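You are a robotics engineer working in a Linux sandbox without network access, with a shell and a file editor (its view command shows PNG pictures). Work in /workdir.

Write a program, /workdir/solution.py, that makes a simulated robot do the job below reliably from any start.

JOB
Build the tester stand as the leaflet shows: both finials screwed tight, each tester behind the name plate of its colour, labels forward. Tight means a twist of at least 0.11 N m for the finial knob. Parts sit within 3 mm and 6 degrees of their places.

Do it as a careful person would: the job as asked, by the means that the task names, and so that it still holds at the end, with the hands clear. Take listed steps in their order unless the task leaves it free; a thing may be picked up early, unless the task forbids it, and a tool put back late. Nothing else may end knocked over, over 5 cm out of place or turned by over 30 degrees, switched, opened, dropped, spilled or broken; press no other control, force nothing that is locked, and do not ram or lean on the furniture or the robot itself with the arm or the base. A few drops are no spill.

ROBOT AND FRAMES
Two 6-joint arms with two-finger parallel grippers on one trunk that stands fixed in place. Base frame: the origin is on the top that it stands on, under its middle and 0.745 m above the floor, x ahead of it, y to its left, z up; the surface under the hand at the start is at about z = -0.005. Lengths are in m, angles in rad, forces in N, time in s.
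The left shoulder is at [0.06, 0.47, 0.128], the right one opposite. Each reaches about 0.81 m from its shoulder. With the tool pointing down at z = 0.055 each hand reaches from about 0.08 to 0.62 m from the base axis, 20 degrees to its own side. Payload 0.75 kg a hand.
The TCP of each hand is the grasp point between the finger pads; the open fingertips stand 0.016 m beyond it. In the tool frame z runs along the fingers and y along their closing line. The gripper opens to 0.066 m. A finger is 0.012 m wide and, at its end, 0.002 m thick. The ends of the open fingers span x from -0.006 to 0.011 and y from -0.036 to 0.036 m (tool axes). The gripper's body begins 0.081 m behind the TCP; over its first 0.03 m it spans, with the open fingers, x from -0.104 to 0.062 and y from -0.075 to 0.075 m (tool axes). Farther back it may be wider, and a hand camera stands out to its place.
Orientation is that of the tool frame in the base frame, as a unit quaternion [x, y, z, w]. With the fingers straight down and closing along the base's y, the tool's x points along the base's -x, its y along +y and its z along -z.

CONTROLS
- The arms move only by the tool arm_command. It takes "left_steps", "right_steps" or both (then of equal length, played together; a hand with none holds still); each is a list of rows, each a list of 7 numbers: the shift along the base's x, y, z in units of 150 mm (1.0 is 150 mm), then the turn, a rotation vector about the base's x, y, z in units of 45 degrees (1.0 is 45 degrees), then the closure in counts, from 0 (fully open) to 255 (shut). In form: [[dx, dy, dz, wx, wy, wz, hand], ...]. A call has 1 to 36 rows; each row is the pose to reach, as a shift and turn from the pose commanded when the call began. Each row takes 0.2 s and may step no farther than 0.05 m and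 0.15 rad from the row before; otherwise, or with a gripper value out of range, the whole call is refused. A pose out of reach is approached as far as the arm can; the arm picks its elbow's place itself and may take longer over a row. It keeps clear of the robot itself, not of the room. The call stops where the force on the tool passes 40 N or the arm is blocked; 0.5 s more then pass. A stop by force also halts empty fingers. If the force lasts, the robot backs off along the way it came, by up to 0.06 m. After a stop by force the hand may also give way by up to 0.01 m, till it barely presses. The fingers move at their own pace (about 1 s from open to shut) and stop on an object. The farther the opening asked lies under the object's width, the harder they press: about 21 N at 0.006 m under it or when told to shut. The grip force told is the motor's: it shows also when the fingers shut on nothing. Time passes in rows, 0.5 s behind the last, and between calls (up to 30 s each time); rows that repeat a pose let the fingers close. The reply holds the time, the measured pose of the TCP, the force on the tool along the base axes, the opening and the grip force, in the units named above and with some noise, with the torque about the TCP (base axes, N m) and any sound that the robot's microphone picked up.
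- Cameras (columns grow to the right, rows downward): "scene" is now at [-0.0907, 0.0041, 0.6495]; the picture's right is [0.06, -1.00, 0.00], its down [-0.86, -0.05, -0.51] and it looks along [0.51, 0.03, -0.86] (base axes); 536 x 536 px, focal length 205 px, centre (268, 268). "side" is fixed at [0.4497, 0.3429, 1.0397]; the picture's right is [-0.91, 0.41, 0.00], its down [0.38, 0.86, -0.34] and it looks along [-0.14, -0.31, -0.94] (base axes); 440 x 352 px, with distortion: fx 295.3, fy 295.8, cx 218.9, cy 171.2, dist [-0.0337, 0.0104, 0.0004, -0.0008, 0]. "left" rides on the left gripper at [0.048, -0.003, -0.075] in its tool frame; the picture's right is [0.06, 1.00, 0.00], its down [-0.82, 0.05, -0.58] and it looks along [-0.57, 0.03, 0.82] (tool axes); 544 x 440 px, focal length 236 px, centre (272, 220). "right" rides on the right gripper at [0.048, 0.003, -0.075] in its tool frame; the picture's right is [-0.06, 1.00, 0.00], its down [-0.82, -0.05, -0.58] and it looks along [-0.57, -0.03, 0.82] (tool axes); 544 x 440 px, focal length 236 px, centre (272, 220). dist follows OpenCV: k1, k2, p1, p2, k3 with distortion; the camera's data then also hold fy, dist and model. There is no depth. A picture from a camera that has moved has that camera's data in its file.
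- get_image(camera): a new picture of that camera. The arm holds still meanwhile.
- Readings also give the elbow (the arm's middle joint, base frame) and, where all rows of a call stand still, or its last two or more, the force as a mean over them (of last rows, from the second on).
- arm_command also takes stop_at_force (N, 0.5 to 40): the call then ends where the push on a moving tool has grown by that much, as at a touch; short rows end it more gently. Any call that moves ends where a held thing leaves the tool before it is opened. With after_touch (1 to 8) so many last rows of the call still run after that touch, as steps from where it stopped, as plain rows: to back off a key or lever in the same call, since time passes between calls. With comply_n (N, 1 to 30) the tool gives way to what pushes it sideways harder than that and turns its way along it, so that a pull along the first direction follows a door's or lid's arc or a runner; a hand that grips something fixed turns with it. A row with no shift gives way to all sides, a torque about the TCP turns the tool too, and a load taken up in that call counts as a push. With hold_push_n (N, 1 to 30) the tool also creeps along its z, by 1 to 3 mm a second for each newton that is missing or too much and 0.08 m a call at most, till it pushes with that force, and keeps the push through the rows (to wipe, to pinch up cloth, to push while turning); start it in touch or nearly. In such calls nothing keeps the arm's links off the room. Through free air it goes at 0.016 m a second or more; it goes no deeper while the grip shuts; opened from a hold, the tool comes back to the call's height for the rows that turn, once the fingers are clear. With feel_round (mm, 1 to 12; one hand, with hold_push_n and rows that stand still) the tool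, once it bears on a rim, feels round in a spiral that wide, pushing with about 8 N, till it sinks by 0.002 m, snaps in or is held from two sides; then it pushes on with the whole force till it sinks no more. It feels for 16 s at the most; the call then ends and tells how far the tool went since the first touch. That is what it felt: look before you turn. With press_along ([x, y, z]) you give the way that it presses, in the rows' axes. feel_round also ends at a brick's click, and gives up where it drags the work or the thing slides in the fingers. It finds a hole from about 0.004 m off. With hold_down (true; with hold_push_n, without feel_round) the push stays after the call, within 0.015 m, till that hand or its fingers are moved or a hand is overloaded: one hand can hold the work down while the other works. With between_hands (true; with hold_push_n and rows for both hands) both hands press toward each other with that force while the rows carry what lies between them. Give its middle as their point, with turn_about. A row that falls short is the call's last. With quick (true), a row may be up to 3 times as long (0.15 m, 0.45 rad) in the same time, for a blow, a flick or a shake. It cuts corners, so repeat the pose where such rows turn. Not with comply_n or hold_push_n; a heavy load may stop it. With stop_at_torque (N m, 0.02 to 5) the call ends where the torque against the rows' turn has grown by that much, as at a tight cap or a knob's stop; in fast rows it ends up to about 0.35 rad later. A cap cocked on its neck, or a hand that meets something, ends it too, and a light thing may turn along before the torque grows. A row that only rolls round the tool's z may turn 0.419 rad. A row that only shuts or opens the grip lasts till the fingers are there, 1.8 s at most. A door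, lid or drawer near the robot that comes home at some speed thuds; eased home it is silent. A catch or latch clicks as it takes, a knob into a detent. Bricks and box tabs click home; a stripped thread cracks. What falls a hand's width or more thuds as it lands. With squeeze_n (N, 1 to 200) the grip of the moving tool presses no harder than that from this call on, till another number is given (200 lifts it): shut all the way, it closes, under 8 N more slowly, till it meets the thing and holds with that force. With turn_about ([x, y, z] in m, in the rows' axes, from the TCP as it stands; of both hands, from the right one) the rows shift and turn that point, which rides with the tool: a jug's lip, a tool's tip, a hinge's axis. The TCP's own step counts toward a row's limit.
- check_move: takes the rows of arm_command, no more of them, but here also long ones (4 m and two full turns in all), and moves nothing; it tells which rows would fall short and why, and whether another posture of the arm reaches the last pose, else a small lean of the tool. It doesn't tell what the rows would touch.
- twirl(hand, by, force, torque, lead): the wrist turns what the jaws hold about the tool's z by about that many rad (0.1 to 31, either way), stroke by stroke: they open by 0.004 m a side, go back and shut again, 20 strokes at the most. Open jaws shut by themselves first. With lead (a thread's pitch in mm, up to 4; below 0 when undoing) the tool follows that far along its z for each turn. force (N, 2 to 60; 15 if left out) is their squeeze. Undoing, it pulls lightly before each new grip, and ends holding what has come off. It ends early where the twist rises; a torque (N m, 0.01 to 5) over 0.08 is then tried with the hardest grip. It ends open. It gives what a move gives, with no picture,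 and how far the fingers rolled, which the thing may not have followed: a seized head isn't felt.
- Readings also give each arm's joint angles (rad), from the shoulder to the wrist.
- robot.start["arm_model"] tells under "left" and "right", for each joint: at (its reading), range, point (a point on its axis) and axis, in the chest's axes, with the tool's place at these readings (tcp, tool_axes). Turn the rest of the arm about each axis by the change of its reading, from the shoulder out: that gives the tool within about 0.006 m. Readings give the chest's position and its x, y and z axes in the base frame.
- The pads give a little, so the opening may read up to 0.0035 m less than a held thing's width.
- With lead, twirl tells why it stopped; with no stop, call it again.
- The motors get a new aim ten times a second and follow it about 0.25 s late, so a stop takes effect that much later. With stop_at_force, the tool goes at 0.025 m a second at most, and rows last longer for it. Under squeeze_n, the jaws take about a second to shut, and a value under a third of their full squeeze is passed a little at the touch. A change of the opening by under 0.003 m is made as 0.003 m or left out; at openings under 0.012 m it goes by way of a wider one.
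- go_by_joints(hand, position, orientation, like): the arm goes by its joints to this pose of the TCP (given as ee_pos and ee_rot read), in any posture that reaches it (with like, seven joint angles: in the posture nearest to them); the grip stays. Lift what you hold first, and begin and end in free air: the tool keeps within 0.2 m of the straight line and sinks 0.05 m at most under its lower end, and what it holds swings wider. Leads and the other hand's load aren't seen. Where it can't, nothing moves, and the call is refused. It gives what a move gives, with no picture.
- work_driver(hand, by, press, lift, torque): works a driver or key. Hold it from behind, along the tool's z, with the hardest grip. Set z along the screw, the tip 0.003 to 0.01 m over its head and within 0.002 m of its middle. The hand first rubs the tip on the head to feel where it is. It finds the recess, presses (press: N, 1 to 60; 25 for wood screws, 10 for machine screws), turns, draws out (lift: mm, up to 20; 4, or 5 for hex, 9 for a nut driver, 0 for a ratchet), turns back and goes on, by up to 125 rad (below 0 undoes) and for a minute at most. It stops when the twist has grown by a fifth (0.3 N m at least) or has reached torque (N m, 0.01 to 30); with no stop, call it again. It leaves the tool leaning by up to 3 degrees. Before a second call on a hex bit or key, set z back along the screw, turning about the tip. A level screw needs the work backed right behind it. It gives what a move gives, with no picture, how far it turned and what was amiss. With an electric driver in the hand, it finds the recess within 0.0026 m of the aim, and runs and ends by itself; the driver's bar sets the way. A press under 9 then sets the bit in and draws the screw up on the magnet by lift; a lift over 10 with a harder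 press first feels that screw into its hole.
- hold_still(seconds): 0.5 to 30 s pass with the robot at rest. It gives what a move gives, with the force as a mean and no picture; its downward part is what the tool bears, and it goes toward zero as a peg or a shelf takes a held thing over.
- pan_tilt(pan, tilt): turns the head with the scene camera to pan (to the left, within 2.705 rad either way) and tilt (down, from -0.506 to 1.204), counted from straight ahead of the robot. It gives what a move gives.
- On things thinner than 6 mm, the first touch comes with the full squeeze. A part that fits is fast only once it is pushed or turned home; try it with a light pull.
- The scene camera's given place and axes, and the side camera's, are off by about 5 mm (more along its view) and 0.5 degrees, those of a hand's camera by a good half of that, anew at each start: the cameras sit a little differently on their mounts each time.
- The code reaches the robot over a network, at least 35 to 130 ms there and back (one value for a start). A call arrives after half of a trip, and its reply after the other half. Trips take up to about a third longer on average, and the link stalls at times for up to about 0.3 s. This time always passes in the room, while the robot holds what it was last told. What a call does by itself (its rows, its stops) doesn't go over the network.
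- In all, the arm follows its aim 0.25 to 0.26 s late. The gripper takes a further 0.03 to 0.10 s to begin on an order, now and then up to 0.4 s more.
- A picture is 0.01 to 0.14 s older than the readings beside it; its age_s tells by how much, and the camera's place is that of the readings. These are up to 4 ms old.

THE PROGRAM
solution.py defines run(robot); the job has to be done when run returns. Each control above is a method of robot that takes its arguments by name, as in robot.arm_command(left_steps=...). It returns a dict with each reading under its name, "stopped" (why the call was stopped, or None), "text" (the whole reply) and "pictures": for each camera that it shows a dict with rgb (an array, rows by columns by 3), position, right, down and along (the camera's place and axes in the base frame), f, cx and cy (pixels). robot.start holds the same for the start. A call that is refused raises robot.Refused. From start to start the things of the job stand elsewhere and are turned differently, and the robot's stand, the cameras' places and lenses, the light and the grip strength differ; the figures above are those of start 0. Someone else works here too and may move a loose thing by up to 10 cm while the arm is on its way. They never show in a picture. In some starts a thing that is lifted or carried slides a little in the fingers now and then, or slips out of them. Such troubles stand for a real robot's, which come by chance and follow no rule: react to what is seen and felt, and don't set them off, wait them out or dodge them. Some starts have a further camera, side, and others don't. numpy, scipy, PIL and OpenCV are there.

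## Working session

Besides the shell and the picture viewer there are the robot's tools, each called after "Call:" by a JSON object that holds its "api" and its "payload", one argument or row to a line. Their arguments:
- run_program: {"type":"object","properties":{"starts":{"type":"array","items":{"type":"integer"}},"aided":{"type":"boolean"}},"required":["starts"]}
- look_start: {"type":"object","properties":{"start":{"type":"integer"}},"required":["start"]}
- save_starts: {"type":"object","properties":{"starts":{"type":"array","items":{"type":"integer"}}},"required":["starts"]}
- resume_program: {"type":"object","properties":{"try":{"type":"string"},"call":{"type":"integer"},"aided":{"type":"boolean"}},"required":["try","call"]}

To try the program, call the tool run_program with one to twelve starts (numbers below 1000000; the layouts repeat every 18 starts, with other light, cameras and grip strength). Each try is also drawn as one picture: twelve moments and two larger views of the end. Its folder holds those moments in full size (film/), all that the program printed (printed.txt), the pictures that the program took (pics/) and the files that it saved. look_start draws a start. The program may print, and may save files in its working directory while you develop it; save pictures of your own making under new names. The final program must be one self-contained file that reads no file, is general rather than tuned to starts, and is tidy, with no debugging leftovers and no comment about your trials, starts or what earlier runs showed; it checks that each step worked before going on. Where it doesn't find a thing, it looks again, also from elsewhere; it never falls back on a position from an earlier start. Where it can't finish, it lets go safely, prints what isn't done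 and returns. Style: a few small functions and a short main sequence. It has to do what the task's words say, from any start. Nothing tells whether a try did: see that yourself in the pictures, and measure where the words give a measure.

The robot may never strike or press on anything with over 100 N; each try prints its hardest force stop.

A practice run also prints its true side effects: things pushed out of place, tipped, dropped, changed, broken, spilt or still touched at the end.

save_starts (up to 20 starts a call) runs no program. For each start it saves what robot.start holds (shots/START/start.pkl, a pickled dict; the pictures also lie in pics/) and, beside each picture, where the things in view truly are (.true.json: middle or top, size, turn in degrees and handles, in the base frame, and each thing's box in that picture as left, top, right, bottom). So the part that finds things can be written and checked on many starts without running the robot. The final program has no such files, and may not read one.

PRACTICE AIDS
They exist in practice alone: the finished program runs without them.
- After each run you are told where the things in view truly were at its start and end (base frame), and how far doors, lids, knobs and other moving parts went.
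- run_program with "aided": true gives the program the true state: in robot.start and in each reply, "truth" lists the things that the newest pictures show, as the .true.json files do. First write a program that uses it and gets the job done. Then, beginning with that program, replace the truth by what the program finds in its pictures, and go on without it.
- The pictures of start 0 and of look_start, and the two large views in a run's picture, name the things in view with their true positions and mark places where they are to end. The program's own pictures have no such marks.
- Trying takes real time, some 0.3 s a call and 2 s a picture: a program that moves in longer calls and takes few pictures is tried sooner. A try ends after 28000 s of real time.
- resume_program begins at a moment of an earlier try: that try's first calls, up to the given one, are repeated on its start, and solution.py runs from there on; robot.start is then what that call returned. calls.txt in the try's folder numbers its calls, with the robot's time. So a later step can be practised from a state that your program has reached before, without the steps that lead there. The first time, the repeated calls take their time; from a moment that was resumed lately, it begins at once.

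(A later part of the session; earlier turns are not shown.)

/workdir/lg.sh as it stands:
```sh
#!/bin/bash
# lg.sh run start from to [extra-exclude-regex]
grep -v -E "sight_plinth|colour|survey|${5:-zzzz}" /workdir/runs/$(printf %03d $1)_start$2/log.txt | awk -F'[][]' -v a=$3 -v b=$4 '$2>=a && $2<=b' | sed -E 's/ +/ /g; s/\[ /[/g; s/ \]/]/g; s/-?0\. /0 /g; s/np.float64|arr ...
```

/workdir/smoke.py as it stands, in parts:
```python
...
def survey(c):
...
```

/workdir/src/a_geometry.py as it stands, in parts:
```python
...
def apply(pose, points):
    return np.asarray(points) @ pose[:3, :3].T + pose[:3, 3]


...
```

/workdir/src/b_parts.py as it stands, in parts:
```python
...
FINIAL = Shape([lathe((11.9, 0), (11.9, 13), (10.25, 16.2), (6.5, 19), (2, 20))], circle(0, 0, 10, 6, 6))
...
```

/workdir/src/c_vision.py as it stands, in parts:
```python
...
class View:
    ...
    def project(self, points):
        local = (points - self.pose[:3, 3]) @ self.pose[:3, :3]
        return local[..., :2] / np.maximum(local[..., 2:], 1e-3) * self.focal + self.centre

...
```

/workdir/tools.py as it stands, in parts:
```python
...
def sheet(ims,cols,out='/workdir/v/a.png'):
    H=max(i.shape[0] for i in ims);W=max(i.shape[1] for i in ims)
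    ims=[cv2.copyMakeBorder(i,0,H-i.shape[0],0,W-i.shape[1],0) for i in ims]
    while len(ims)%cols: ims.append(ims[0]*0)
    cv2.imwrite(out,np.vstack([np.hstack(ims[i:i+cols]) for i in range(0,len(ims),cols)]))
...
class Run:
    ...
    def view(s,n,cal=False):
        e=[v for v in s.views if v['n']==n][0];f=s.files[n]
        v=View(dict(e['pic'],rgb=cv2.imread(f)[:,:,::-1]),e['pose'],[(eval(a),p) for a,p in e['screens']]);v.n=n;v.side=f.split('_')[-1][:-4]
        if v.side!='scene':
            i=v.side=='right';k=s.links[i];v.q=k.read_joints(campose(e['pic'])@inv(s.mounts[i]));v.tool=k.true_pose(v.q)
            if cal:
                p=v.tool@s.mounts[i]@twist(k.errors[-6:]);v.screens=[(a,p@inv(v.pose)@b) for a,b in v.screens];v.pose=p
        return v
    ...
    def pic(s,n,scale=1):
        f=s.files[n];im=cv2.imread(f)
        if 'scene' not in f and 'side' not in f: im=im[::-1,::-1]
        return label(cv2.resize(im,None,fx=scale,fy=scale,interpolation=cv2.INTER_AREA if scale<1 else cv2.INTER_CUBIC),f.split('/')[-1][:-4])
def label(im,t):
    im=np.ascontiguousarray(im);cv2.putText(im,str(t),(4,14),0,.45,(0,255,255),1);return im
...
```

```bash
cd /workdir && ls runs | tail -8; ./lg.sh 13 4 40 420 'stops so far|fit [0-9]+ confirm' | head -170
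```

```text
012_start14
012_start4
012_start7
013_start0
013_start1
013_start14
013_start4
014_start4
[51] calibration [0.3 0.4 0.2 0.5 0.3 0.5 0.3 0.2 0.3 0.2 0.4 0.3 0.2 0.6 0.2 0.4 0.5 0.2]
[51] SURVEY missing [] finials [(([290., -140., 6.]), (1.0)), (([359., -342., 23.]), (-1.0))]
[51] plinth spot [175. 15. -7.44] -96.0 435.0565490557726 654.574808711495
[51] plan plinth 3 3 ((20.2), 1)
[51] move left ((0, -12.5, 28), -10, 18, 180) 20.2 20.2 [175. 15. -7.44] 1.0
[53] fit 116 track PLINTH q 0.87 n 277 [-0.28 1. -1.05 0 0 0.05]
[53] SEEN plinth | display plinth [0 0 0.] tilt 0 err [0 0 0.] yaw err -0.0
[59] gripped plinth 19.6 [-0.12 0.2 -1.04 0.06 -0.02 -0.55]
[61] lifted 18.6 [0.5, -1.3, -14.5]
[64] fit 117 check_hold PLINTH q 0.83 n 117 [-1.47 -4.46 -1.46 -5.65 2.72 -0.06]
[64] HELD plinth | display plinth [0 0 0.] tilt 6 err [35.3 -159.6 16.1] yaw err -11.8
[65] hover [0.18 -0.76 5.52 -0.24 -0.14 0.36]
[66] down -6 [-0.16 -1.62 -1.37 -0.56 -0.1 0.31] [0.0, 3.7, 1.4]
[71] fit 118 track PLINTH q 0.87 n 311 [-0.27 -2.07 -1.45 0 0 0.19]
[71] SEEN plinth | display plinth [0 0 0.] tilt 0 err [0 0 0.] yaw err -0.0
[71] placed plinth [-0.27 -2.07 -1.45 0 0 0.19]
[71] plinth spot [175. 15. -7.44] -96.0 435.0565490557726 433.31557581427995
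[71] plan riser 22 34 ((18.2), 12)
[71] move left ((0, 0, 37), 0, 56, 180) 18.2 18.2 [199.6 10.4 16.11] 1.0
[73] SEEN riser | riser [-356. 156.6 16.] tilt 0 err [-1.6 -1.5 1.4] yaw err 0.9
[78] gripped riser 55.5 [-0.51 -0.03 -0.22 0.34 -0.29 -0.2]
[79] lifted 55.5 [0.7, -0.3, -5.5]
[82] fit 120 track PLINTH q 0.83 n 106 [-0.04 0.39 -0.07 0 0 -0.02]
[82] fit 121 check_hold RISER q 0.81 n 315 [-0.63 0.96 -0.54 -0.1 0.34 -0.06]
[82] HELD riser | riser [-0.2 25.1 50.] tilt 1 err [-0.6 -0.2 -0.4] yaw err 0.7
[86] hover [0.09 -0.24 10.72 -0.32 0.01 -0.01]
[88] down -6 [0.53 0.21 3.03 -0.49 -0.12 -0.06] [0.4, 1.4, 12.9]
[93] fit 122 track PLINTH q 0.85 n 201 [0.04 -0.15 0.42 0 0 -0.02]
[93] SEEN riser | riser [0.8 25.2 27.] tilt 0 err [-0.8 0 -0.1] yaw err -0.1
[93] placed riser [0.19 -0.06 -0.09 -0.11 0.01 -0.11]
[93] plan left post 21 42 ((18.325), 3)
[93] move right ((0, 0, 150), 30, 22, 0) 18.3 18.3 [255.78 117.45 -2.54] 1.0
[96] SEEN left post | display post [104.6 330.4 87.] tilt 0 err [-3.4 1.3 0.9] yaw err -0.4
[106] gripped left post 21.5 [-0.83 0.41 -0.55 0.14 -0.22 0.28]
[107] lifted 21.5 [-5.0, -2.4, -3.6]
[110] fit 125 track PLINTH q 0.75 n 41 [0.64 -0.88 0.01 0 0 0.04]
[110] fit 126 check_hold POST q 0.73 n 386 [0.15 -1.13 1.45 -0.14 -0.06 0.93]
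[110] HELD left post | display post [-108.2 66.8 124.] tilt 1 err [-1.7 0.3 1.4] yaw err 1.2
[111] hover [0.16 0.07 30.64 0.1 0.1 -0.14]
[115] down 0 [1.49 -0.11 4.38 0.77 -0.05 -0.12] [1.4, 3.1, 0.7]
[120] fit 127 track PLINTH q 0.74 n 35 [0.33 -1.16 -0.02 0 0 0.01]
[120] SEEN left post | display post [-110.6 70.6 89.] tilt 0 err [-2.1 -0.2 -0.3] yaw err 0.1
[120] placed left post [0.48 0.6 0.25 -0.03 0.01 0.1]
[120] plan right post 30 43 ((20.2), 0)
[120] move right ((0, 0, 150), 15, 22, 0) 20.2 20.2 [232.95 -105.38 -2.54] 1.0
[123] SEEN right post | display post [249.9 368.2 87.] tilt 0 err [-3.8 2.1 1.3] yaw err -0.8
[128] gripped right post 21.5 [0.5 -0.2 -1.36 -0.09 -0.13 0.15]
[129] lifted 21.5 [-2.3, -1.1, -5.1]
[131] REPLY arm_command None ['right hand out of reach, approached as far as the arm can: row 14 (row 14: joint 5 at its end (1 is at the shoulder); short by 0.005 m and 0.035 rad)']
[133] fit 130 track PLINTH q 0.82 n 97 [-0.25 -0.83 0.46 0 0 -0.09]
[133] fit 131 check_hold POST q 0.64 n 430 [-0.13 2.38 1.52 0.74 -0.43 1.43]
[133] HELD right post | display post [116.7 66.4 135.] tilt 1 err [-0.4 0.5 0.8] yaw err 0.9
[138] hover [-0.22 -0.28 30.77 -0.27 0.01 0.04]
[143] down -6 [-0.11 0.43 1.58 0.53 -0.22 0.1] [1.1, 4.5, 11.6]
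[148] fit 132 track PLINTH q 0.84 n 109 [0.13 0.37 0.22 0 0 0.01]
[148] SEEN right post | display post [113.4 69.1 89.] tilt 0 err [-0.3 0.2 -0.4] yaw err -0.6
[148] placed right post [-0.49 -1.01 0.08 0.02 -0.16 -1.63]
[148] plan header card 40 34 ((18.325), 8)
[148] move left ((0, 0, 62), -15, 3, 180) 18.3 18.3 [244.24 5.48 114.14] 1.0
[151] SEEN header card | header card [-368.3 227.8 24.] tilt 0 err [-1.2 -0.8 0.4] yaw err 1.8
[155] gripped header card 1.9 [-1.47 0.09 -2.22 0.28 0.46 -0.07]
[156] lifted 1.7 [0.7, -0.1, -3.8]
[159] fit 135 track PLINTH q 0.86 n 206 [0.7 0.18 0.33 0 0 0.03]
[159] fit 136 check_hold HEADER q 0.81 n 246 [-2.77 -9.48 9.74 -9. 2.24 0.5]
[159] HELD header card | header card [-1.1 70.2 227.] tilt 1 err [4.3 0.2 14.2] yaw err 1.0
[167] hover [0.37 -0.32 79.29 -0.48 -0.48 -0.15]
[179] down -9 [0.53 2.31 -8.66 -0.53 -0.44 -0.06] [-3.9, 3.4, -0.5]
[184] fit 137 track PLINTH q 0.84 n 206 [-0.18 -0.28 -0.61 0 0 -0.04]
[184] SEEN header card | header card [-18.2 70.7 123.] tilt 53 err [18.2 1.9 18.8] yaw err 0.4
[184] placed header card [2.57 -0.27 -0.15 0 0 1.43]
[184] plan finial of the left post 7 2 (-inf, 0)
[184] move right ((0, 0, 10), 0, 24, 0) 13.8 9.4 [133.92 -93.71 23.87] 1.0
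[187] SEEN finial of the left post | tester [173.9 203.9 42.] tilt 0 err [-32.9 -72.7 -32.5] yaw err 95.9
[191] gripped finial of the left post 24.1 [-0.66 -0.34 0.37 0.1 0.06 -0.34]
[193] lifted 24.1 [2.4, 6.3, -1.6]
[193] TROUBLE no free way for the right arm ['run', 'bring', 'place', 'travel', 'route']
[198] fit 140 track PLINTH q 0.76 n 114 [-0.81 -0.2 -0.11 0 0 -0.16]
[198] fit 141 check_hold FINIAL q 0.58 n 56 [-0.42 1.28 0.27 -0.19 4.23 -0.54]
[198] HELD finial of the left post | display post [113.4 69.1 89.] tilt 0 err [-4.3 -96.4 -43.9] yaw err 127.4
[199] hover [-0.28 -1.07 4.3 -0.02 -0.11 -0.08]
[200] down -6 [0.6 -0.38 0.99 0.37 -0.27 -0.1] [0.2, -2.7, 15.4]
[205] fit 142 track PLINTH q 0.86 n 183 [0.12 0.03 0.41 0 0 0.]
[205] SEEN finial of the left post | display post [113.4 69.1 89.] tilt 0 err [-2.6 -98.5 -61.4] yaw err 126.9
[205] placed finial of the left post [0.61 -0.83 1.62 0 0 -0.]
[205] plan finial of the left post 15 2 ((13.66056797733006), 0)
[205] move left ((0, 0, 10), 0, 24, 0) 13.5 13.7 [256.43 117.07 187.42] 1.0
[210] fit 144 track PLINTH q 0.86 n 166 [-0.06 -0.19 -0.86 0 0 0.28]
[210] SEEN finial of the left post | display post [113.4 69.1 89.] tilt 0 err [-2.6 -98.4 -61.7] yaw err 126.9
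[222] gripped finial of the left post 23.6 [0.07 3.1 -5.03 1.06 -0.3 -0.4]
[223] REPLY arm_command stopped in row 7 (left hand): the held thing left the tool; the commanded pose is now the measured one ['stopped in row 7 (left hand): the held thing left the tool; t
[223] TROUBLE the left arm was stopped (stopped in row 7 (left hand): the held thing left the tool; the commanded pose is now the measured one) ['run', 'bring', 'pick', 'slide', 'follow']
[226] REPLY arm_command None ['left hand out of reach, approached as far as the arm can: row 6 (row 6: the arm is stretched; short by 0.003 m and 0.0 rad)']
[235] plan finial of the left post 14 2 ((14.258711245665564), 2)
[235] move left ((0, 0, 13), 0, 24, 0) 14.2 14.3 [255.87 117.27 186.56] 1.0
[239] SEEN finial of the left post | display plinth [0 0 0.] tilt 0 err [107.4 -31. 26.8] yaw err 95.8
[249] gripped finial of the left post 23.6 [0.51 -2.29 0.16 -0.2 -0.25 0.08]
[251] lifted 23.6 [0.7, -10.0, 0.1]
[254] fit 151 track PLINTH q 0.88 n 237 [0.4 -0.36 0.24 0 0 0.05]
[254] fit 152 track POST q 0.40 n 94 [0.82 0.55 0 0 0 0.]
[254] fit 153 check_hold FINIAL q 0.45 n 54 [1.52 1.99 1.9 1.08 0.17 -0.09]
[254] HELD finial of the left post | display post [-112.6 70.5 89.] tilt 1 err [-1.2 0.8 126.4] yaw err 179.9
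[261] hover [0.14 -0.18 13.75 0.21 0.09 0.08]
[262] down 3 [0.12 -1.14 10.33 -0.96 -0.66 -0.23] [1.1, -3.0, 14.4]
[263] REPLY twirl None ['fingers rolled: 12.043', 'strokes: 6']
[264] REPLY twirl None ['fingers rolled: 3.019', 'strokes: 5']
[265] REPLY twirl the twist at the wrist rose to the torque asked for ['fingers rolled: 0.349', 'strokes: 2', 'stopped: the twist at the wrist rose to the torque asked for']
[270] fit 154 track PLINTH q 0.81 n 331 [0.89 0.2 0.42 0 0 -0.29]
[270] fit 155 track POST q 0.57 n 36 [-1.85 -0.18 0 0 0 0.]
[270] SEEN finial of the left post | display post [-113.9 69.5 89.] tilt 1 err [-0.4 -0.1 106.2] yaw err -179.9
[270] placed finial of the left post [-0.86 1.63 5.9 0 -0.01 0.]
[270] plan finial of the left post 2 2 ((15.324479285487467), 1)
[270] move left ((0, 0, 13), 0, 24, 0) 18.2 15.3 [257.6 116.77 187.22] 1.0
[272] fit 157 track PLINTH q 0.79 n 282 [-0.08 0.07 0.02 0 0 -0.08]
[272] fit 158 track POST q 0.34 n 31 [-0.74 0.22 0 0 0 0.]
[272] SEEN finial of the left post | display post [-113.9 69.5 89.] tilt 1 err [-0.5 0.7 108.8] yaw err -179.9
[278] gripped finial of the left post 23.2 [-0.35 0.38 -1.12 0.82 -0.1 -0.15]
[279] lifted 23.2 [-3.6, 7.4, -4.8]
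[282] fit 160 track PLINTH q 0.84 n 242 [-0.23 -0.49 -0.24 0 0 0.11]
[282] fit 161 track POST q 0.23 n 124 [-2.43 1.9 0 0 0 0.]
[282] fit 162 check_hold FINIAL q 0.42 n 52 [-0.82 0.5 -0.14 1.42 0.25 -0.2]
[282] HELD finial of the left post | display post [-116. 70.3 115.] tilt 3 err [4.4 2.7 108.5] yaw err 179.2
[285] TROUBLE the left arm was stopped (stopped in row 3 (left hand): the force on the tool passed its limit at 44 N ) ['bring', 'place', 'lower', 'settle', 'follow']
[289] fit 163 track PLINTH q 0.81 n 233 [-0.02 0.18 -0.05 0 0 -0.03]
[289] fit 164 track POST q 0.27 n 104 [-2.38 0.98 0 0 0 0.]
[289] fit 165 check_hold FINIAL q 0.32 n 62 [3.16 -2.56 4.01 -0.74 -0.59 -0.13]
[289] HELD finial of the left post | display post [-120.1 70.8 115.] tilt 4 err [6.4 2. 96.] yaw err 178.8
[294] TROUBLE the left arm was stopped (stopped in row 5 (left hand): the force on the tool passed its limit at 43 N ) ['bring', 'place', 'lower', 'settle', 'follow']
[298] fit 166 track PLINTH q 0.80 n 232 [0.18 0.22 0.17 0 0 0.]
[298] fit 167 track POST q 0.29 n 108 [-3.05 -0.37 0 0 0 0.]
[298] fit 168 check_hold FINIAL q 0.39 n 63 [-0.38 -3.64 9.27 -1.46 1.19 0.09]
[298] HELD finial of the left post | display post [-121. 69.7 119.] tilt 5 err [11.5 2.6 105.] yaw err 178.8
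[301] TROUBLE the left arm was stopped (stopped in row 6 (left hand): the force on the tool passed its limit at 40 N ) ['bring', 'place', 'lower', 'settle', 'follow']
[305] fit 169 track PLINTH q 0.81 n 232 [0.01 -0.67 -0.05 0 0 -0.01]
[305] fit 170 track POST q 0.27 n 110 [-0.27 -0.61 0 0 0 0.]
[305] fit 171 check_hold FINIAL q 0.28 n 55 [1.33 1.55 0.73 2.36 0.56 0.01]
[305] HELD finial of the left post | display post [-131. 69.7 109.] tilt 9 err [17.7 2.7 104.4] yaw err 178.3
[313] hover [0.99 -0.63 15.62 -0.25 -0.17 -0.1]
[315] down -6 [2.41 -1.65 -2.04 -0.8 -0.77 0.] [2.1, -2.2, 7.5]
[321] fit 172 track PLINTH q 0.88 n 329 [-0.26 0.7 -0.24 0 0 0.02]
[321] fit 173 track POST q 0.17 n 47 [1.09 -0.59 0 0 0 0.]
[321] SEEN finial of the left post | riser [0.5 24.2 27.] tilt 0 err [-114.7 43.5 162.] yaw err -29.9
[321] placed finial of the left post [-2.71 1.75 -0.29 0 0 -0.]
[321] TROUBLE the finial of the left post could not be put in its place ['_run_code', '<module>', 'run', 'run', 'bring']
[321] plan finial of the right post 0 2 (-inf, 0)
[321] TROUBLE no hand can bring the finial of the right post to its place ['<module>', 'run', 'run', 'bring', 'plan']
[321] plan finial of the right post 0 2 (-inf, 0)
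[321] TROUBLE no hand can bring the finial of the right post to its place ['<module>', 'run', 'run', 'bring', 'plan']
[321] plan finial of the right post 0 2 (-inf, 0)
[321] TROUBLE no hand can bring the finial of the right post to its place ['<module>', 'run', 'run', 'bring', 'plan']
[321] plan finial of the right post 0 2 (-inf, 0)
[321] TROUBLE no hand can bring the finial of the right post to its place ['<module>', 'run', 'run', 'bring', 'plan']
[321] plan finial of the right post 0 2 (-inf, 0)
[321] TROUBLE no hand can bring the finial of the right post to its place ['<module>', 'run', 'run', 'bring', 'plan']
[321] plan finial of the right post 0 2 (-inf, 0)
[321] TROUBLE no hand can bring the finial of the right post to its place ['<module>', 'run', 'run', 'bring', 'plan']
[321] plan finial of the right post 0 2 (-inf, 0)
[321] TROUBLE no hand can bring the finial of the right post to its place ['<module>', 'run', 'run', 'bring', 'plan']
[321] plan finial of the right post 0 2 (-inf, 0)
[321] TROUBLE no hand can bring the finial of the right post to its place ['<module>', 'run', 'run', 'bring', 'plan']
[321] TROUBLE the finial of the right post could not be put in its place ['_run_code', '<module>', 'run', 'run', 'bring']
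[321] plan purple plate 18 6 ((13.219586290490385), 8)
[321] move left ((0, 0, 22), -15, 40, 270) 13.9 13.2 [174.1 -52.1 42.62] 1.0
[323] SEEN purple plate | name plate [-345.9 76.3 2.] tilt 0 err [1.2 2.1 0.9] yaw err 0.2
[329] gripped purple plate 39.0 [0.69 0.11 -1.89 -0.69 -0.26 0.16]
[331] lifted 39.0 [1.8, -0.5, -2.4]
[334] fit 176 track PLINTH q 0.86 n 129 [-0.79 -0.04 -0.79 0 0 -0.08]
[334] fit 177 track RISER q 0.80 n 315 [-1.11 -0.38 0 0 0 0.]
[334] fit 178 check_hold PLATE q 0.59 n 117 [0.86 1.02 1.89 0.82 0.81 -0.05]
[334] HELD purple plate | name plate [64.5 7.8 77.] tilt 1 err [-0.7 -0.1 2.3] yaw err -0.1
[335] hover [-0.4 -0.1 16.22 -0.12 -0.03 -0.32]
```

```bash
cd /workdir && ls runs/013_start4 runs/013_start4/film | head -40; cat > t10.py <<'E'
from tools import *
r=Run(13,4)
ns=[v['n'] for v in r.views if v['n']<52]
print(ns)
sheet([r.pic(n,1) for n in ns[-6:]],3)
for i,f in enumerate(r.fits):
    if f['shape']=='FINIAL' and f['n']<52: print(i,f['pose'][:3,3],f['pose'][2,2].round(1),round(f['quality'],2),f['count'])
E
python3 t10.py; grep colour runs/013_start4/log.txt | grep finial | head -20
```

```text
runs/013_start4:
calls.txt
film
film.png
log.pkl
log.txt
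pics
printed.txt
solution.py

runs/013_start4/film:
00_0s.png
01_54s.png
02_97s.png
03_187s.png
04_270s.png
05_424s.png
06_601s.png
07_1074s.png
08_1255s.png
09_1546s.png
10_1805s.png
11_2174s.png
[6, 8, 10, 12, 14, 17, 19, 21, 23, 25, 28, 30, 32, 34, 36, 38, 40, 42, 44, 46, 48, 50]
108 [ 290.32 -140.46    6.35] 1.0 0.75 77
109 [ 358.93 -341.7    22.53] -1.0 0.64 179
110 [ 462.26 -347.1    -5.9 ] 1.0 0.29 115
111 [ 398.45 -356.71   -7.15] 1.0 0.25 120
112 [ 358.93 -341.69   22.55] -1.0 0.64 179
113 [ 462.06 -347.31   -5.64] 1.0 0.29 117
114 [ 398.47 -356.45   -7.3 ] 1.0 0.25 120
115 [ 374.13 -354.36  -10.59] 1.0 0.25 106
[51]     finial of the left post colour 0.91 6 [ 290.32 -140.46    6.35] 1.0
[51]     finial of the left post colour 0.94 6 [ 358.93 -341.7    22.53] -1.0
[51]     finial of the left post colour 0.83 6 [ 462.26 -347.1    -5.9 ] 1.0
[51]     finial of the left post colour 0.85 6 [ 398.45 -356.71   -7.15] 1.0
[51]     finial of the right post colour 0.94 6 [ 358.93 -341.69   22.55] -1.0
[51]     finial of the right post colour 0.84 6 [ 462.06 -347.31   -5.64] 1.0
[51]     finial of the right post colour 0.85 6 [ 398.47 -356.45   -7.3 ] 1.0
[51]     finial of the right post colour 0.93 6 [ 374.13 -354.36  -10.59] 1.0
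[187]     finial of the left post colour 0.84 1 [ 291.06 -141.16    7.4 ] 1.0
[205]     finial of the left post colour 0.86 1 [133.56 -94.6   25.79] 1.0
[210]     finial of the left post colour 0.90 1 [134.05 -95.08  24.6 ] 1.0
[235]     finial of the left post colour 0.97 3 [134.09 -92.2   24.51] 1.0
[235]     finial of the left post colour 0.83 2 [ 52.58 -79.59  12.5 ] -1.0
[235]     finial of the left post colour 0.76 1 [320.96 -55.1   14.97] -1.0
[235]     finial of the left post colour 0.85 3 [134.94 -68.45  40.66] -1.0
[239]     finial of the left post colour 0.76 1 [132.82 -91.48  24.16] 1.0
[270]     finial of the left post colour 0.76 1 [256.74 118.39 193.12] 1.0
[272]     finial of the left post colour 0.76 1 [257.62 118.41 195.75] 1.0
[321]     finial of the left post colour 0.66 1 [254.62 118.57 186.64] 1.0
```

View /workdir/v/a.png

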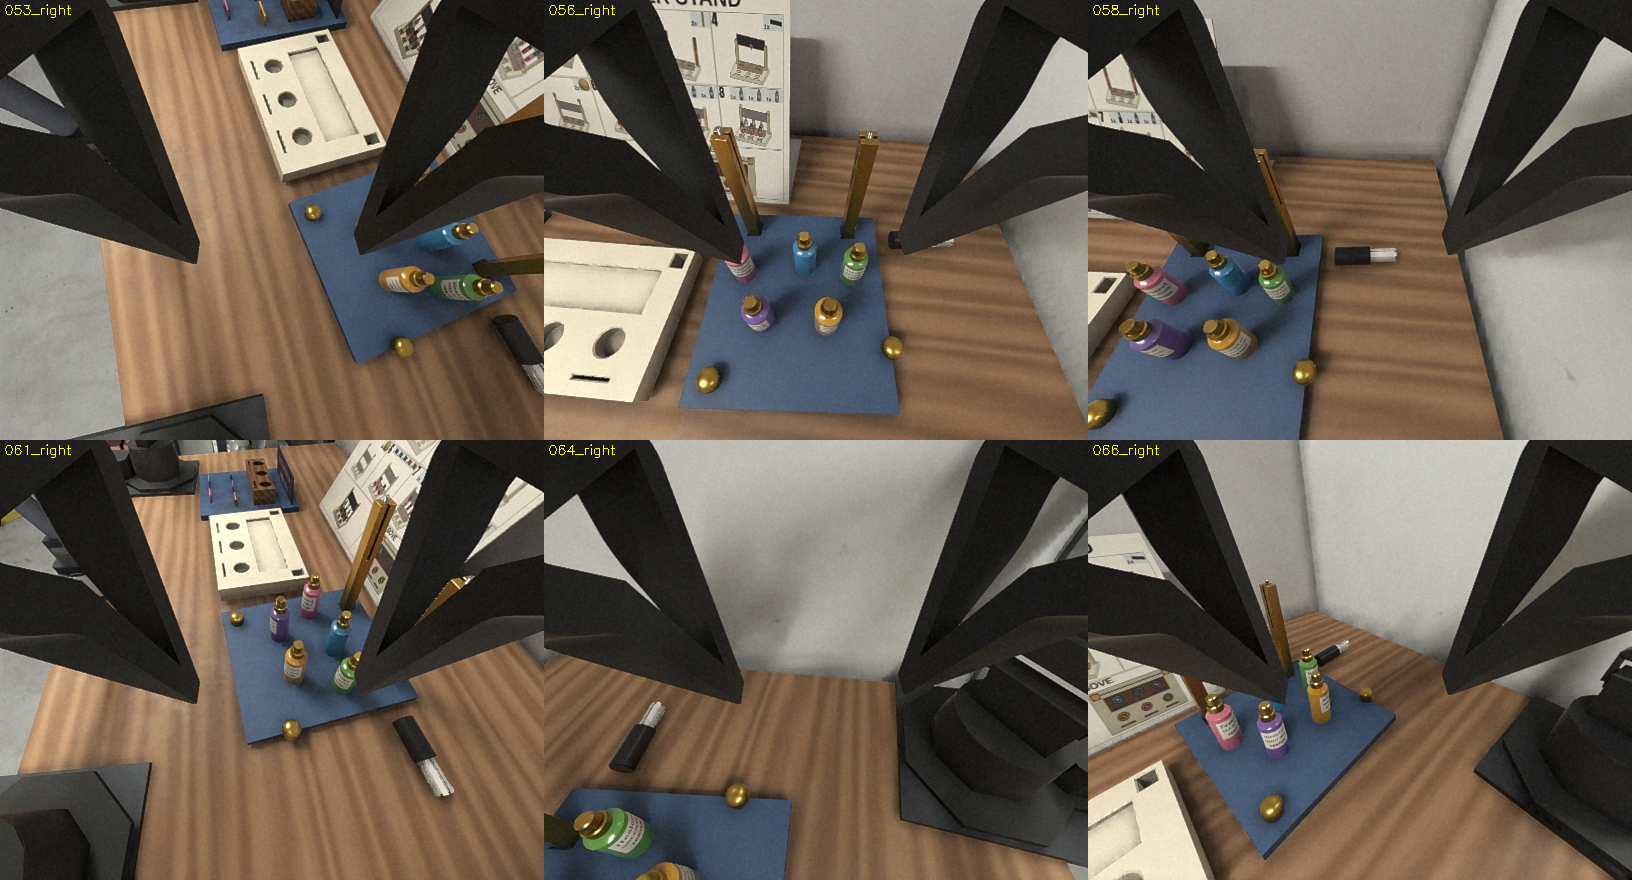

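```bash
cd /workdir && cat > t10.py <<'E'
from tools import *
def crop(r,n,p,half=30,scale=5):
    v=r.view(n,True);u=v.project(np.array([p],float))[0].round().astype(int)
    if not ((u>half).all() and (u<v.size-half).all()): return None
    im=cv2.imread(r.files[n])[u[1]-half:u[1]+half,u[0]-half:u[0]+half][::-1,::-1]
    return label(cv2.resize(im,None,fx=scale,fy=scale,interpolation=cv2.INTER_CUBIC),n)
if __name__=='__main__':
    r=Run(13,4)
    ims=[crop(r,n,(359,-342,14),24) for n in (40,42,44,46,48,50)]
    ims+=[crop(r,n,(290,-140,16),24) for n in (40,42,46,50)]+[crop(r,187,(290,-140,16),40,3),crop(r,270,(257,118,203),60,2)]
    r=Run(13,1)
    for t in r.survey[0]:
        if t[1]=='FINIAL': print(t[2]);p=apply(t[2],FINIAL.middle);ims+=[x for x in [crop(r,v['n'],p,24) for v in r.views[1:] if v['n']<r.survey[2]+1] if x is not None][-6:]
    sheet([i for i in ims if i is not None],6)
E
python3 t10.py
```

```text
[[   1.      0.      0.02  174.07]
 [  -0.     -1.      0.02 -265.29]
 [   0.02   -0.02   -1.      8.85]
 [   0.      0.      0.      1.  ]]
[[   1.     -0.     -0.01  200.6 ]
 [  -0.      1.     -0.   -451.6 ]
 [   0.01    0.      1.      3.2 ]
 [   0.      0.      0.      1.  ]]
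```

View /workdir/v/a.png

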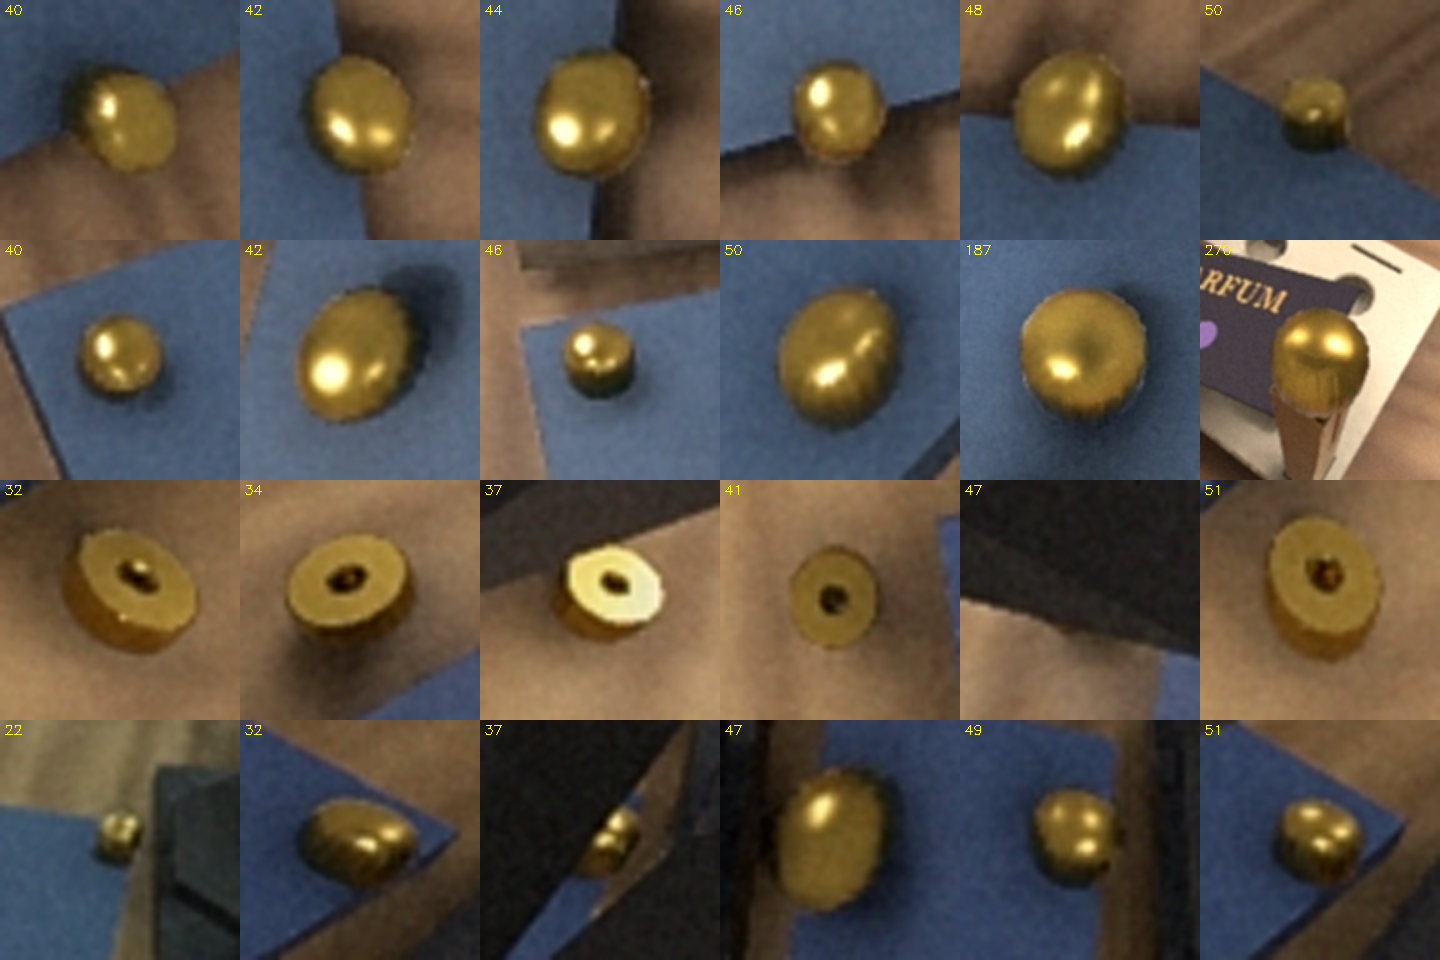

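```bash
cd /workdir && W=170 ./lg.sh 13 14 45 90 'stops so far|fit [0-9]+ confirm' | head -20; echo ------; W=150 ./lg.sh 13 1 50 900 'stops so far|fit [0-9]+ |REPLY|SEEN finial|HELD finial|hover|lifted' | sed -E 's/\[.(run|bring|<module>|_run_code).*//' | awk '{k=$0; sub(/^\[[0-9]+\]/,"",k); if(!(k in s)){s[k]=1; print}}' | head -90
```

```text
[53] calibration [0.3 0.2 0.2 0.5 0.2 0.6 0.3 0.2 0.3 0.2 0.3 0.6 0.4 0.3 0.3 0.5 0.4 0.2 0.2 0.5]
[53] SURVEY missing [] finials [(([257., -178., 5.]), (1.0)), (([300., -375., 5.]), (1.0))]
[53] plinth spot [205. 0 -8.97] -90.0 417.59909003732275 957.6134767717034
[53] plan plinth 2 4 ((20.2), 1)
[53] move right ((0, -12.5, 28), -10, 18, 180) 20.2 20.2 [205. 0 -8.97] 1.0
[56] fit 116 track PLINTH q 0.81 n 276 [0.65 -0.17 -0.31 0 0 -0.13]
[56] SEEN plinth | display plinth [0 0 0.] tilt 0 err [0 0 0.] yaw err -0.0
[65] gripped plinth 19.8 [-0.99 -0.01 1.68 -0.35 0.35 0.14]
[69] TROUBLE the right arm was stopped (stopped in row 6 (right hand): the force on the tool passed its limit at 40 N ) ['run', 'bring', 'pick', 'settle', 'follow']
[71] TROUBLE the right arm was stopped (stopped in row 3 (right hand): the held thing left the tool; the commanded pose is now the measured one) ['run', 'bring', 'place',
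[82] Traceback (most recent call last):
[82] END cpu 68 wall 226 sim 223 pics 26
------
[52] calibration [0.2 0.5 0.4 0.4 0.3 0.4 0.2 0.3 0.3 0.3 0.3 0.3 0.3 0.2 0.2 0.3 0.2 0.2 0.3]
[52] SURVEY missing [] finials [(([174., -265., 9.]), (-1.0)), (([201., -452., 3.]), (1.0))]
[52] plinth spot [205. -80 -10.92] -90.0 487.92314968650544 682.1707378664065
[52] plan plinth 2 3 ((20.2), 1)
[52] move right ((0, -12.5, 28), -10, 18, 180) 20.2 20.2 [205. -80 -10.92] 1.0
[54] SEEN plinth | display plinth [0 0 0.] tilt 0 err [0 0 0.] yaw err -0.0
[61] gripped plinth 18.9 [-0.28 1.97 -0.03 0.78 -0.39 -0.39]
[66] HELD plinth | display plinth [0 0 0.] tilt 7 err [-24.3 -139.4 16.6] yaw err -2.3
[69] down -6 [-1.41 1.46 1.82 0.74 0.27 0.14] [2.0, 3.2, 4.9]
[74] placed plinth [-1.17 1.09 -0.09 0 0 -0.72]
[74] plinth spot [205. -80 -10.92] -90.0 487.92314968650544 489.73226562261664
[74] plan riser 22 30 ((15.7), 14)
[74] move left ((0, 0, 37), -20, 56, 180) 15.7 15.7 [228.83 -79.22 13.99] 1.0
[77] TROUBLE the riser is not where it was 
[84] plan riser 6 30 ((10.325), 1)
[84] move left ((0, -17.8, 40), 15, 20.4, 0) 10.3 10.3 [228.83 -79.22 13.99] 1.0
[86] SEEN riser | riser [-257.5 195.5 16.] tilt 0 err [0.2 -0.7 0.1] yaw err 0.1
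[94] gripped riser 21.4 [-0.57 0.48 -1.54 0.24 0.2 0.27]
[98] HELD riser | riser [-4.4 24.9 48.] tilt 0 err [0.4 1. -0.7] yaw err 0.0
[108] down -6 [0 -0.29 -0.35 -0.58 0.07 0.14] [-0.7, -1.1, 3.9]
[113] SEEN riser | riser [-0.4 25. 27.] tilt 0 err [0.1 0.4 0.5] yaw err 0.0
[113] placed riser [0.41 0.33 0.47 0.13 -0.03 0.01]
[113] plan left post 28 55 ((20.2), 0)
[113] move right ((0, 0, 150), 15, 22, 0) 20.2 20.2 [274.85 31.29 -4.84] 1.0
[117] SEEN left post | display post [235. 229.1 87.] tilt 0 err [0.1 2.3 -1.5] yaw err -0.9
[123] gripped left post 21.4 [1. 0.73 -0.08 0.42 0.37 0.1]
[128] HELD left post | display post [-103.1 61.2 143.] tilt 8 err [-1.1 0.4 0.5] yaw err -0.5
[141] down -6 [0.24 8.43 -2.09 1.15 -0.18 -0.16] [-1.7, -3.7, 4.8]
[146] TROUBLE the left post is not where it was 
[154] plan left post 0 55 (-inf, 0)
[154] TROUBLE no hand can bring the left post to its place 
[154] TROUBLE the left post could not be put in its place 
[154] plan right post 29 36 ((20.2), 0)
[154] move right ((0, 0, 150), 15, 22, 0) 20.2 20.2 [272.73 -192.38 -4.88] 1.0
[158] SEEN right post | display post [384.2 218.7 87.] tilt 0 err [1.5 2.2 -0.9] yaw err 0.1
[162] gripped right post 21.4 [0.32 0.36 0.56 0.27 0.6 -0.25]
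[166] HELD right post | display post [109.8 67.9 133.] tilt 0 err [1.1 0.9 -0.2] yaw err -1.0
[179] down -6 [0.57 -0.59 0.36 0.09 0.09 0.03] [1.3, 0.9, 12.3]
[184] SEEN right post | display post [111.8 69. 89.] tilt 0 err [1.6 1.2 -0.6] yaw err -1.0
[184] placed right post [-0.02 -1.39 -0.07 0.02 0.11 -0.96]
[184] plan header card 38 32 ((15.190000000000001), 9)
[184] move left ((0, 0, 62), -30, 3, 180) 16.4 15.2 [273.68 -80.16 111.84] 1.0
[187] SEEN header card | header card [-259.2 237.5 24.] tilt 0 err [-0.8 0 -2.] yaw err 0.1
[192] gripped header card 1.9 [-0.12 -0.75 -1.62 0.29 -0.31 0.1]
[196] HELD header card | header card [-0.2 68. 246.] tilt 2 err [1.9 1.7 5.4] yaw err 0.0
[211] down -9 [-1.33 2.34 -8.07 -0.23 -0.02 -0.21] [0.1, -0.7, -0.2]
[216] TROUBLE the header card is not where it was 
[224] plan header card 0 32 (-inf, 0)
[224] TROUBLE no hand can bring the header card to its place 
[224] TROUBLE the header card could not be put in its place 
[224] plan finial of the left post 0 0 (-inf, 0)
[224] TROUBLE no hand can bring the finial of the left post to its place 
[224] TROUBLE the finial of the left post could not be put in its place 
[224] plan finial of the right post 8 2 ((11.331040301164347), 2)
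[224] move right ((0, 0, 10), 0, 24, 0) 11.1 11.3 [272.28 -194.14 184.58] 1.0
[244] gripped finial of the right post 0.0 [0.3 4.12 52.72 -0.29 1.9 0.1]
[244] TROUBLE the fingers missed the finial of the right post 
[248] plan finial of the right post 9 2 ((12.251607741062228), 3)
[248] move right ((0, 0, 10), 0, 24, 0) 12.1 12.3 [272.28 -194.14 184.58] 1.0
[267] gripped finial of the right post 0.0 [0.27 -0.27 50.05 -0.18 1.22 -0.13]
[271] plan finial of the right post 9 2 ((12.101725587859066), 3)
[271] move right ((0, 0, 10), 0, 24, 0) 11.9 12.1 [272.28 -194.14 184.58] 1.0
[290] gripped finial of the right post 0.0 [-0.4 -0.04 50.96 -0.26 1.36 0.01]
[294] plan finial of the right post 8 2 ((12.602389185581892), 2)
[294] move right ((0, 0, 10), 0, 24, 0) 12.5 12.6 [272.28 -194.14 184.58] 1.0
[313] gripped finial of the right post 0.0 [1.21 0.59 46.69 -0.27 1.6 -0.07]
[317] plan finial of the right post 9 2 ((11.966758455973775), 3)
[317] move right ((0, 0, 10), 0, 24, 0) 11.8 12.0 [272.28 -194.14 184.58] 1.0
[336] gripped finial of the right post 0.0 [-0.44 -0.25 49.72 -0.14 1.82 0.24]
[340] plan finial of the right post 8 2 ((12.186108335474866), 2)
[340] move right ((0, 0, 10), 0, 24, 0) 12.0 12.2 [272.28 -194.14 184.58] 1.0
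[359] gripped finial of the right post 0.0 [-0.35 -0.7 51.79 -0.17 1.34 0.1]
[363] plan finial of the right post 9 2 ((11.974602511145521), 3)
[382] gripped finial of the right post 0.0 [0.93 0.71 47.15 0.03 1.53 0.27]
[386] plan finial of the right post 9 2 ((12.050886361039804), 3)
[405] gripped finial of the right post 0.0 [0.28 1.24 47.89 -0.13 1.69 -0.18]
[409] TROUBLE the finial of the right post could not be put in its place 
[409] plan purple plate 14 14 ((4.766182454293043), 13)
[409] move left ((0, 0, 22), -20, 3, 180) 8.4 4.8 [208.55 -143.47 40.96] 1.0
[412] SEEN purple plate | name plate [-261.6 90.4 2.] tilt 0 err [-1. -0.8 -0.4] yaw err 0.4
[415] TROUBLE the left arm was stopped (stopped in row 4 (left hand): the force on the tool passed its limit at 40 N ) 
[419] plan purple plate 19 14 ((4.807382349575707), 17)
[419] move left ((0, 0, 22), -20, 3, 180) 8.8 4.8 [208.55 -143.47 40.96] 1.0
[421] SEEN purple plate | name plate [-261.6 90.4 2.] tilt 0 err [-0.9 -0.7 -0.3] yaw err 0.4
[426] TROUBLE the left arm was stopped (stopped in row 8 (left hand): the force on the tool passed its limit at 40 N ) 
[430] plan purple plate 19 14 ((4.824459364137388), 17)
[430] move left ((0, 0, 22), -20, 3, 180) 9.0 4.8 [208.55 -143.47 40.96] 1.0
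[432] SEEN purple plate | name plate [-261.6 89.4 2.] tilt 6 err [0.1 -2.3 -0.8] yaw err 0.1
[437] gripped purple plate 1.9 [0.43 1.4 -0.06 0.11 -0.84 -0.32]
[442] HELD purple plate | name plate [59.8 10 78.] tilt 1 err [2.7 -2.6 -1.2] yaw err 0.1
```

```bash
cd /workdir && cat t9.py; grep REPLY runs/013_start1/log.txt | cut -c1-330 | sed -n '1,4p'; grep -E '^\[(41[2-5])\]' runs/013_start1/log.txt | cut -c1-500 | tail -3; python3 t9.py 13 14 64 72; python3 t9.py 13 1 123 142;  python3 t9.py 13 1 412 416
```

```text
# t9.py run start from to: joint level trace
from tools import *
r=Run(*sys.argv[1:3]);pq={}
for n in range(int(sys.argv[3]),int(sys.argv[4])+1):
    c=r.calls[n-1]
    if c['name']!='arm_command': continue
    s=list(c['args'])[0][:-6];i=s=='right';L=r.links[i];P=eepose(c['r'],s);q=L.read_joints(P)
    a0,lead=c['aims'][i];a1=L.read_joints(moved(L.read_pose(a0),np.array(c['args'][s+'_steps'][-1][:6])*np.repeat([150,np.pi/4],3)))
    f=lambda v:' '.join('%4.0f'%(x*1e3) for x in v)
    if s in pq: print(n,c['who'][-2][:6],len(c['args'][s+'_steps']),'want',f(a1-lead-pq[s]),'| daim',f(a1-a0),'| dq',f(q-pq[s]),'|',P[:3,3].round(1),c['r'][s+'_contact_force'][2])
    else: print(q)
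    pq[s]=q
[126] REPLY arm_command None ['right hand out of reach, approached as far as the arm can: row 11 (row 11: joint 5 at its end (1 is at the shoulder); short by 0.016 m and 0.14 rad)']
[226] REPLY arm_command None ["right hand out of reach, approached as far as the arm can: row 20 (row 20: the arm would meet the robot's body; short by 0.007 m and 0.0 rad)"]
[228] REPLY arm_command None ["right hand out of reach, approached as far as the arm can: row 1 (row 1: the arm would meet the robot's body; short by 0.011 m and 0.017 rad)"]
[229] REPLY arm_command None ["right hand out of reach, approached as far as the arm can: row 8 (row 8: the arm would meet the robot's body; short by 0.004 m and 0.0 rad)"]
[412] SEEN purple plate | name plate [-261.6   90.4    2. ] tilt 0 err [-1.  -0.8 -0.4] yaw err 0.4
[415] REPLY arm_command stopped in row 4 (left hand): the force on the tool passed its limit at 40 N (the readings are from after the stop); the commanded pose is now the measured one ['stops so far: 1, the hardest at 40 N', 'stopped in row 4 (left hand): the force on the tool passed its limit at 40 N (the readings are from after the stop); the commanded pose is now the measured one']
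[415] TROUBLE the left arm was stopped (stopped in row 4 (left hand): the force on the tool passed its limit at 40 N (the readings are from after the stop); the commanded pose is now the measured one) ['run', 'bring', 'pick', 'settle', 'follow']
[ 0.99  0.72  1.14 -0.1   1.21 -2.19]
65 pick 8 want    0    0   -0    0    0    0 | daim    0    0   -0   -0    0    0 | dq    1   -1    1    2    3    0 | [372.4 -23.1  29.9] 5.2
66 slide 7 want    0  -28  -45    4   72  -11 | daim    1  -51  -43    8   78  -14 | dq    3    2  -36   10   75   -3 | [367.1 -25.9  38.4] -12.0
67 settle 10 want   -3  -30   -9   -6   -3   -8 | daim   -7  -30   -9   -9   -5   -8 | dq    0   -1  -15   -7   -7  -14 | [371.  -21.9  43.4] -14.6
68 settle 6 want   -3  -30    5    1    4    6 | daim   -7  -30   22    1    6   12 | dq   -6    3   -2   -1   19    7 | [372.1 -26.7  42.6] -15.7
69 settle 8 want    3  -32    8    1  -15   -1 | daim    8  -32   10    2  -19   -2 | dq   -1   -1   17    5  -19   -1 | [371.5 -27.1  38.4] -5.6
70 slide 4 want    0  -23  -44    3   66   -9 | daim    0  -34  -53    4   68  -12 | dq    0    2  -53    7   77  -11 | [369.6 -27.8  52.2] -11.4
71 travel 21 want  309  -72  112   94  158 1954 | daim  315  -25  122   98  166 1958 | dq   12  -26  -85   -2  111   49 | [364.7 -24.4  91.2] 2.3
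72 let_go 3 want    0    0   -0    0    0    0 | daim    0    0   -0   -0    0    0 | dq    0    0    1   -0   -1    0 | [364.7 -24.4  90.9] 1.7
[ 0.46  0.26  1.52 -0.15  1.54  2.24]
124 slide 9 want   -0  -20  -99    0  117  -24 | daim   -0  -43  -98   -1  112  -24 | dq   -0  -13  -99   -2  114  -25 | [ 427.2 -321.8  179.1] -5.1
125 travel 19 want  334  325 -890  114  444 -1404 | daim  344  325 -872  112  440 -1404 | dq  326  353 -962  139  490 -1394 | [ 392.9 -139.4  287.5] -0.4
126 travel 19 want  315  -98  490  170 -663 -1197 | daim  307  -70  418  195 -617 -1187 | dq  279   60  -56  213   49 -952 | [259.1 -43.  276.6] -6.2
127 slide 20 want   36 -162  590  -43 -752 -248 | daim   41 -173  599  -44 -754 -251 | dq   41 -201  626  -31 -777 -261 | [268.7  21.4 201.7] 9.9
129 slide 9 want  -33  -90  257   77 -298  -74 | daim  -43  -90  257   79 -298  -74 | dq  -23 -110  232   87 -295  -61 | [271.9  27.8 198.3] 16.6
130 settle 14 want  -10   20   25  -10   -3  -13 | daim  -10   42   25  -13   -3  -13 | dq   -7   39   14   -7  -10  -11 | [277.1  26.8 172.2] 17.9
131 settle 9 want   -4  -19   11   -3    7   -2 | daim   -4  -41   11   -3   11   -2 | dq   -3  -24   30  -12   10   -4 | [275.9  17.  172.8] 12.2
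132 settle 8 want   -0   -1   -9    9  -12    1 | daim   -0   -1  -27   12  -16    1 | dq  -20   11   -6    0    4   -8 | [286.2  13.5 168.9] -0.5
133 settle 9 want   20   -7  -13    9   -7   10 | daim   30   -7  -13    9   -7   15 | dq   20    1   -1    3   -7    5 | [277.1  19.5 169.4] -3.3
134 settle 5 want   -0   -3  -20    6    9    6 | daim   -0   -3  -20    6   13    6 | dq    3    2  -24    2   13   13 | [276.4  23.  176.8] -4.7
135 settle 3 want    0    0   -0   -3   -2   -2 | daim    0    0   -0   -4   -3   -4 | dq    1   -0   -1    3    1   -5 | [275.5  23.4 177.4] -3.0
136 settle 3 want    0    0   -0   -7   -2    5 | daim    0    0   -0   -9   -3    7 | dq   -0   -1    3   -2  -10    0 | [276.7  24.1 177.4] -2.9
137 slide 6 want    0    4   26    3  -29   -6 | daim   -0   16   47    9  -38  -17 | dq   -0    2   38    1  -40   -3 | [277.3  23.2 165.2] 1.5
138 slide 4 want    0    5    6    5  -10   -8 | daim    0   12   18    4  -21   -5 | dq    1   15   14    3  -15   -7 | [276.9  23.7 153.2] 0.9
139 slide 3 want   -1   -6   10    4  -15   -6 | daim   -1  -18   18    2  -21   -5 | dq   -1    1   20    6  -25   -7 | [276.9  23.9 147.5] -0.7
140 slide 3 want    0   -3    7    1  -11   -4 | daim    0    4   17    3  -21   -5 | dq    1   -3   14    4  -22   -6 | [276.8  24.6 145.5] 2.8
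141 slide 4 want   -1    5    7   -0   -7   -3 | daim   -1   21   14    2  -18   -4 | dq   -0   -0    8    8  -24   -3 | [277.5  27.3 144.8] 4.8
142 let_go 3 want    0   -0    0    0   -0    0 | daim    1   -5    1    9  -17    0 | dq    2    1    1    2  -12    1 | [277.5  29.4 144.5] 6.4
[-0.73  0.06  2.16 -0.41  0.71 -1.95]
414 slide 7 want  -13   84   21  -56 -102   59 | daim  -13   84   21  -56 -102   59 | dq  -10   36   13  -64  -90   55 | [301.4 176.7  44.8] 33.0
415 settle 9 want   -3   47    8    7  -12    4 | daim   -3   47    8   10  -12    4 | dq    0    0    1  -14  -13   11 | [303.  174.7  45.5] 5.2
416 let_go 3 want    0    0    0   -0    0   -0 | daim    0    0    0    0    0   -0 | dq    0    0   -0   -1    0    3 | [303.1 174.7  45.5] 4.2
```

```bash
cd /workdir && cat > t11.py <<'E'
from tools import *
r=Run(13,1);print([v['n'] for v in r.views if 110<v['n']<250]);r2=Run(13,14)
ims=[r.pic(117),r.pic(128),r.pic(146),r.pic([v['n'] for v in r.views if v['n']>224][0]),r.pic(412),r2.pic(56)]
sheet(ims,3)
E
python3 t11.py
```

```text
[113, 117, 128, 146, 150, 152, 154, 158, 166, 184, 187, 196, 216, 219, 221, 224, 227]
```

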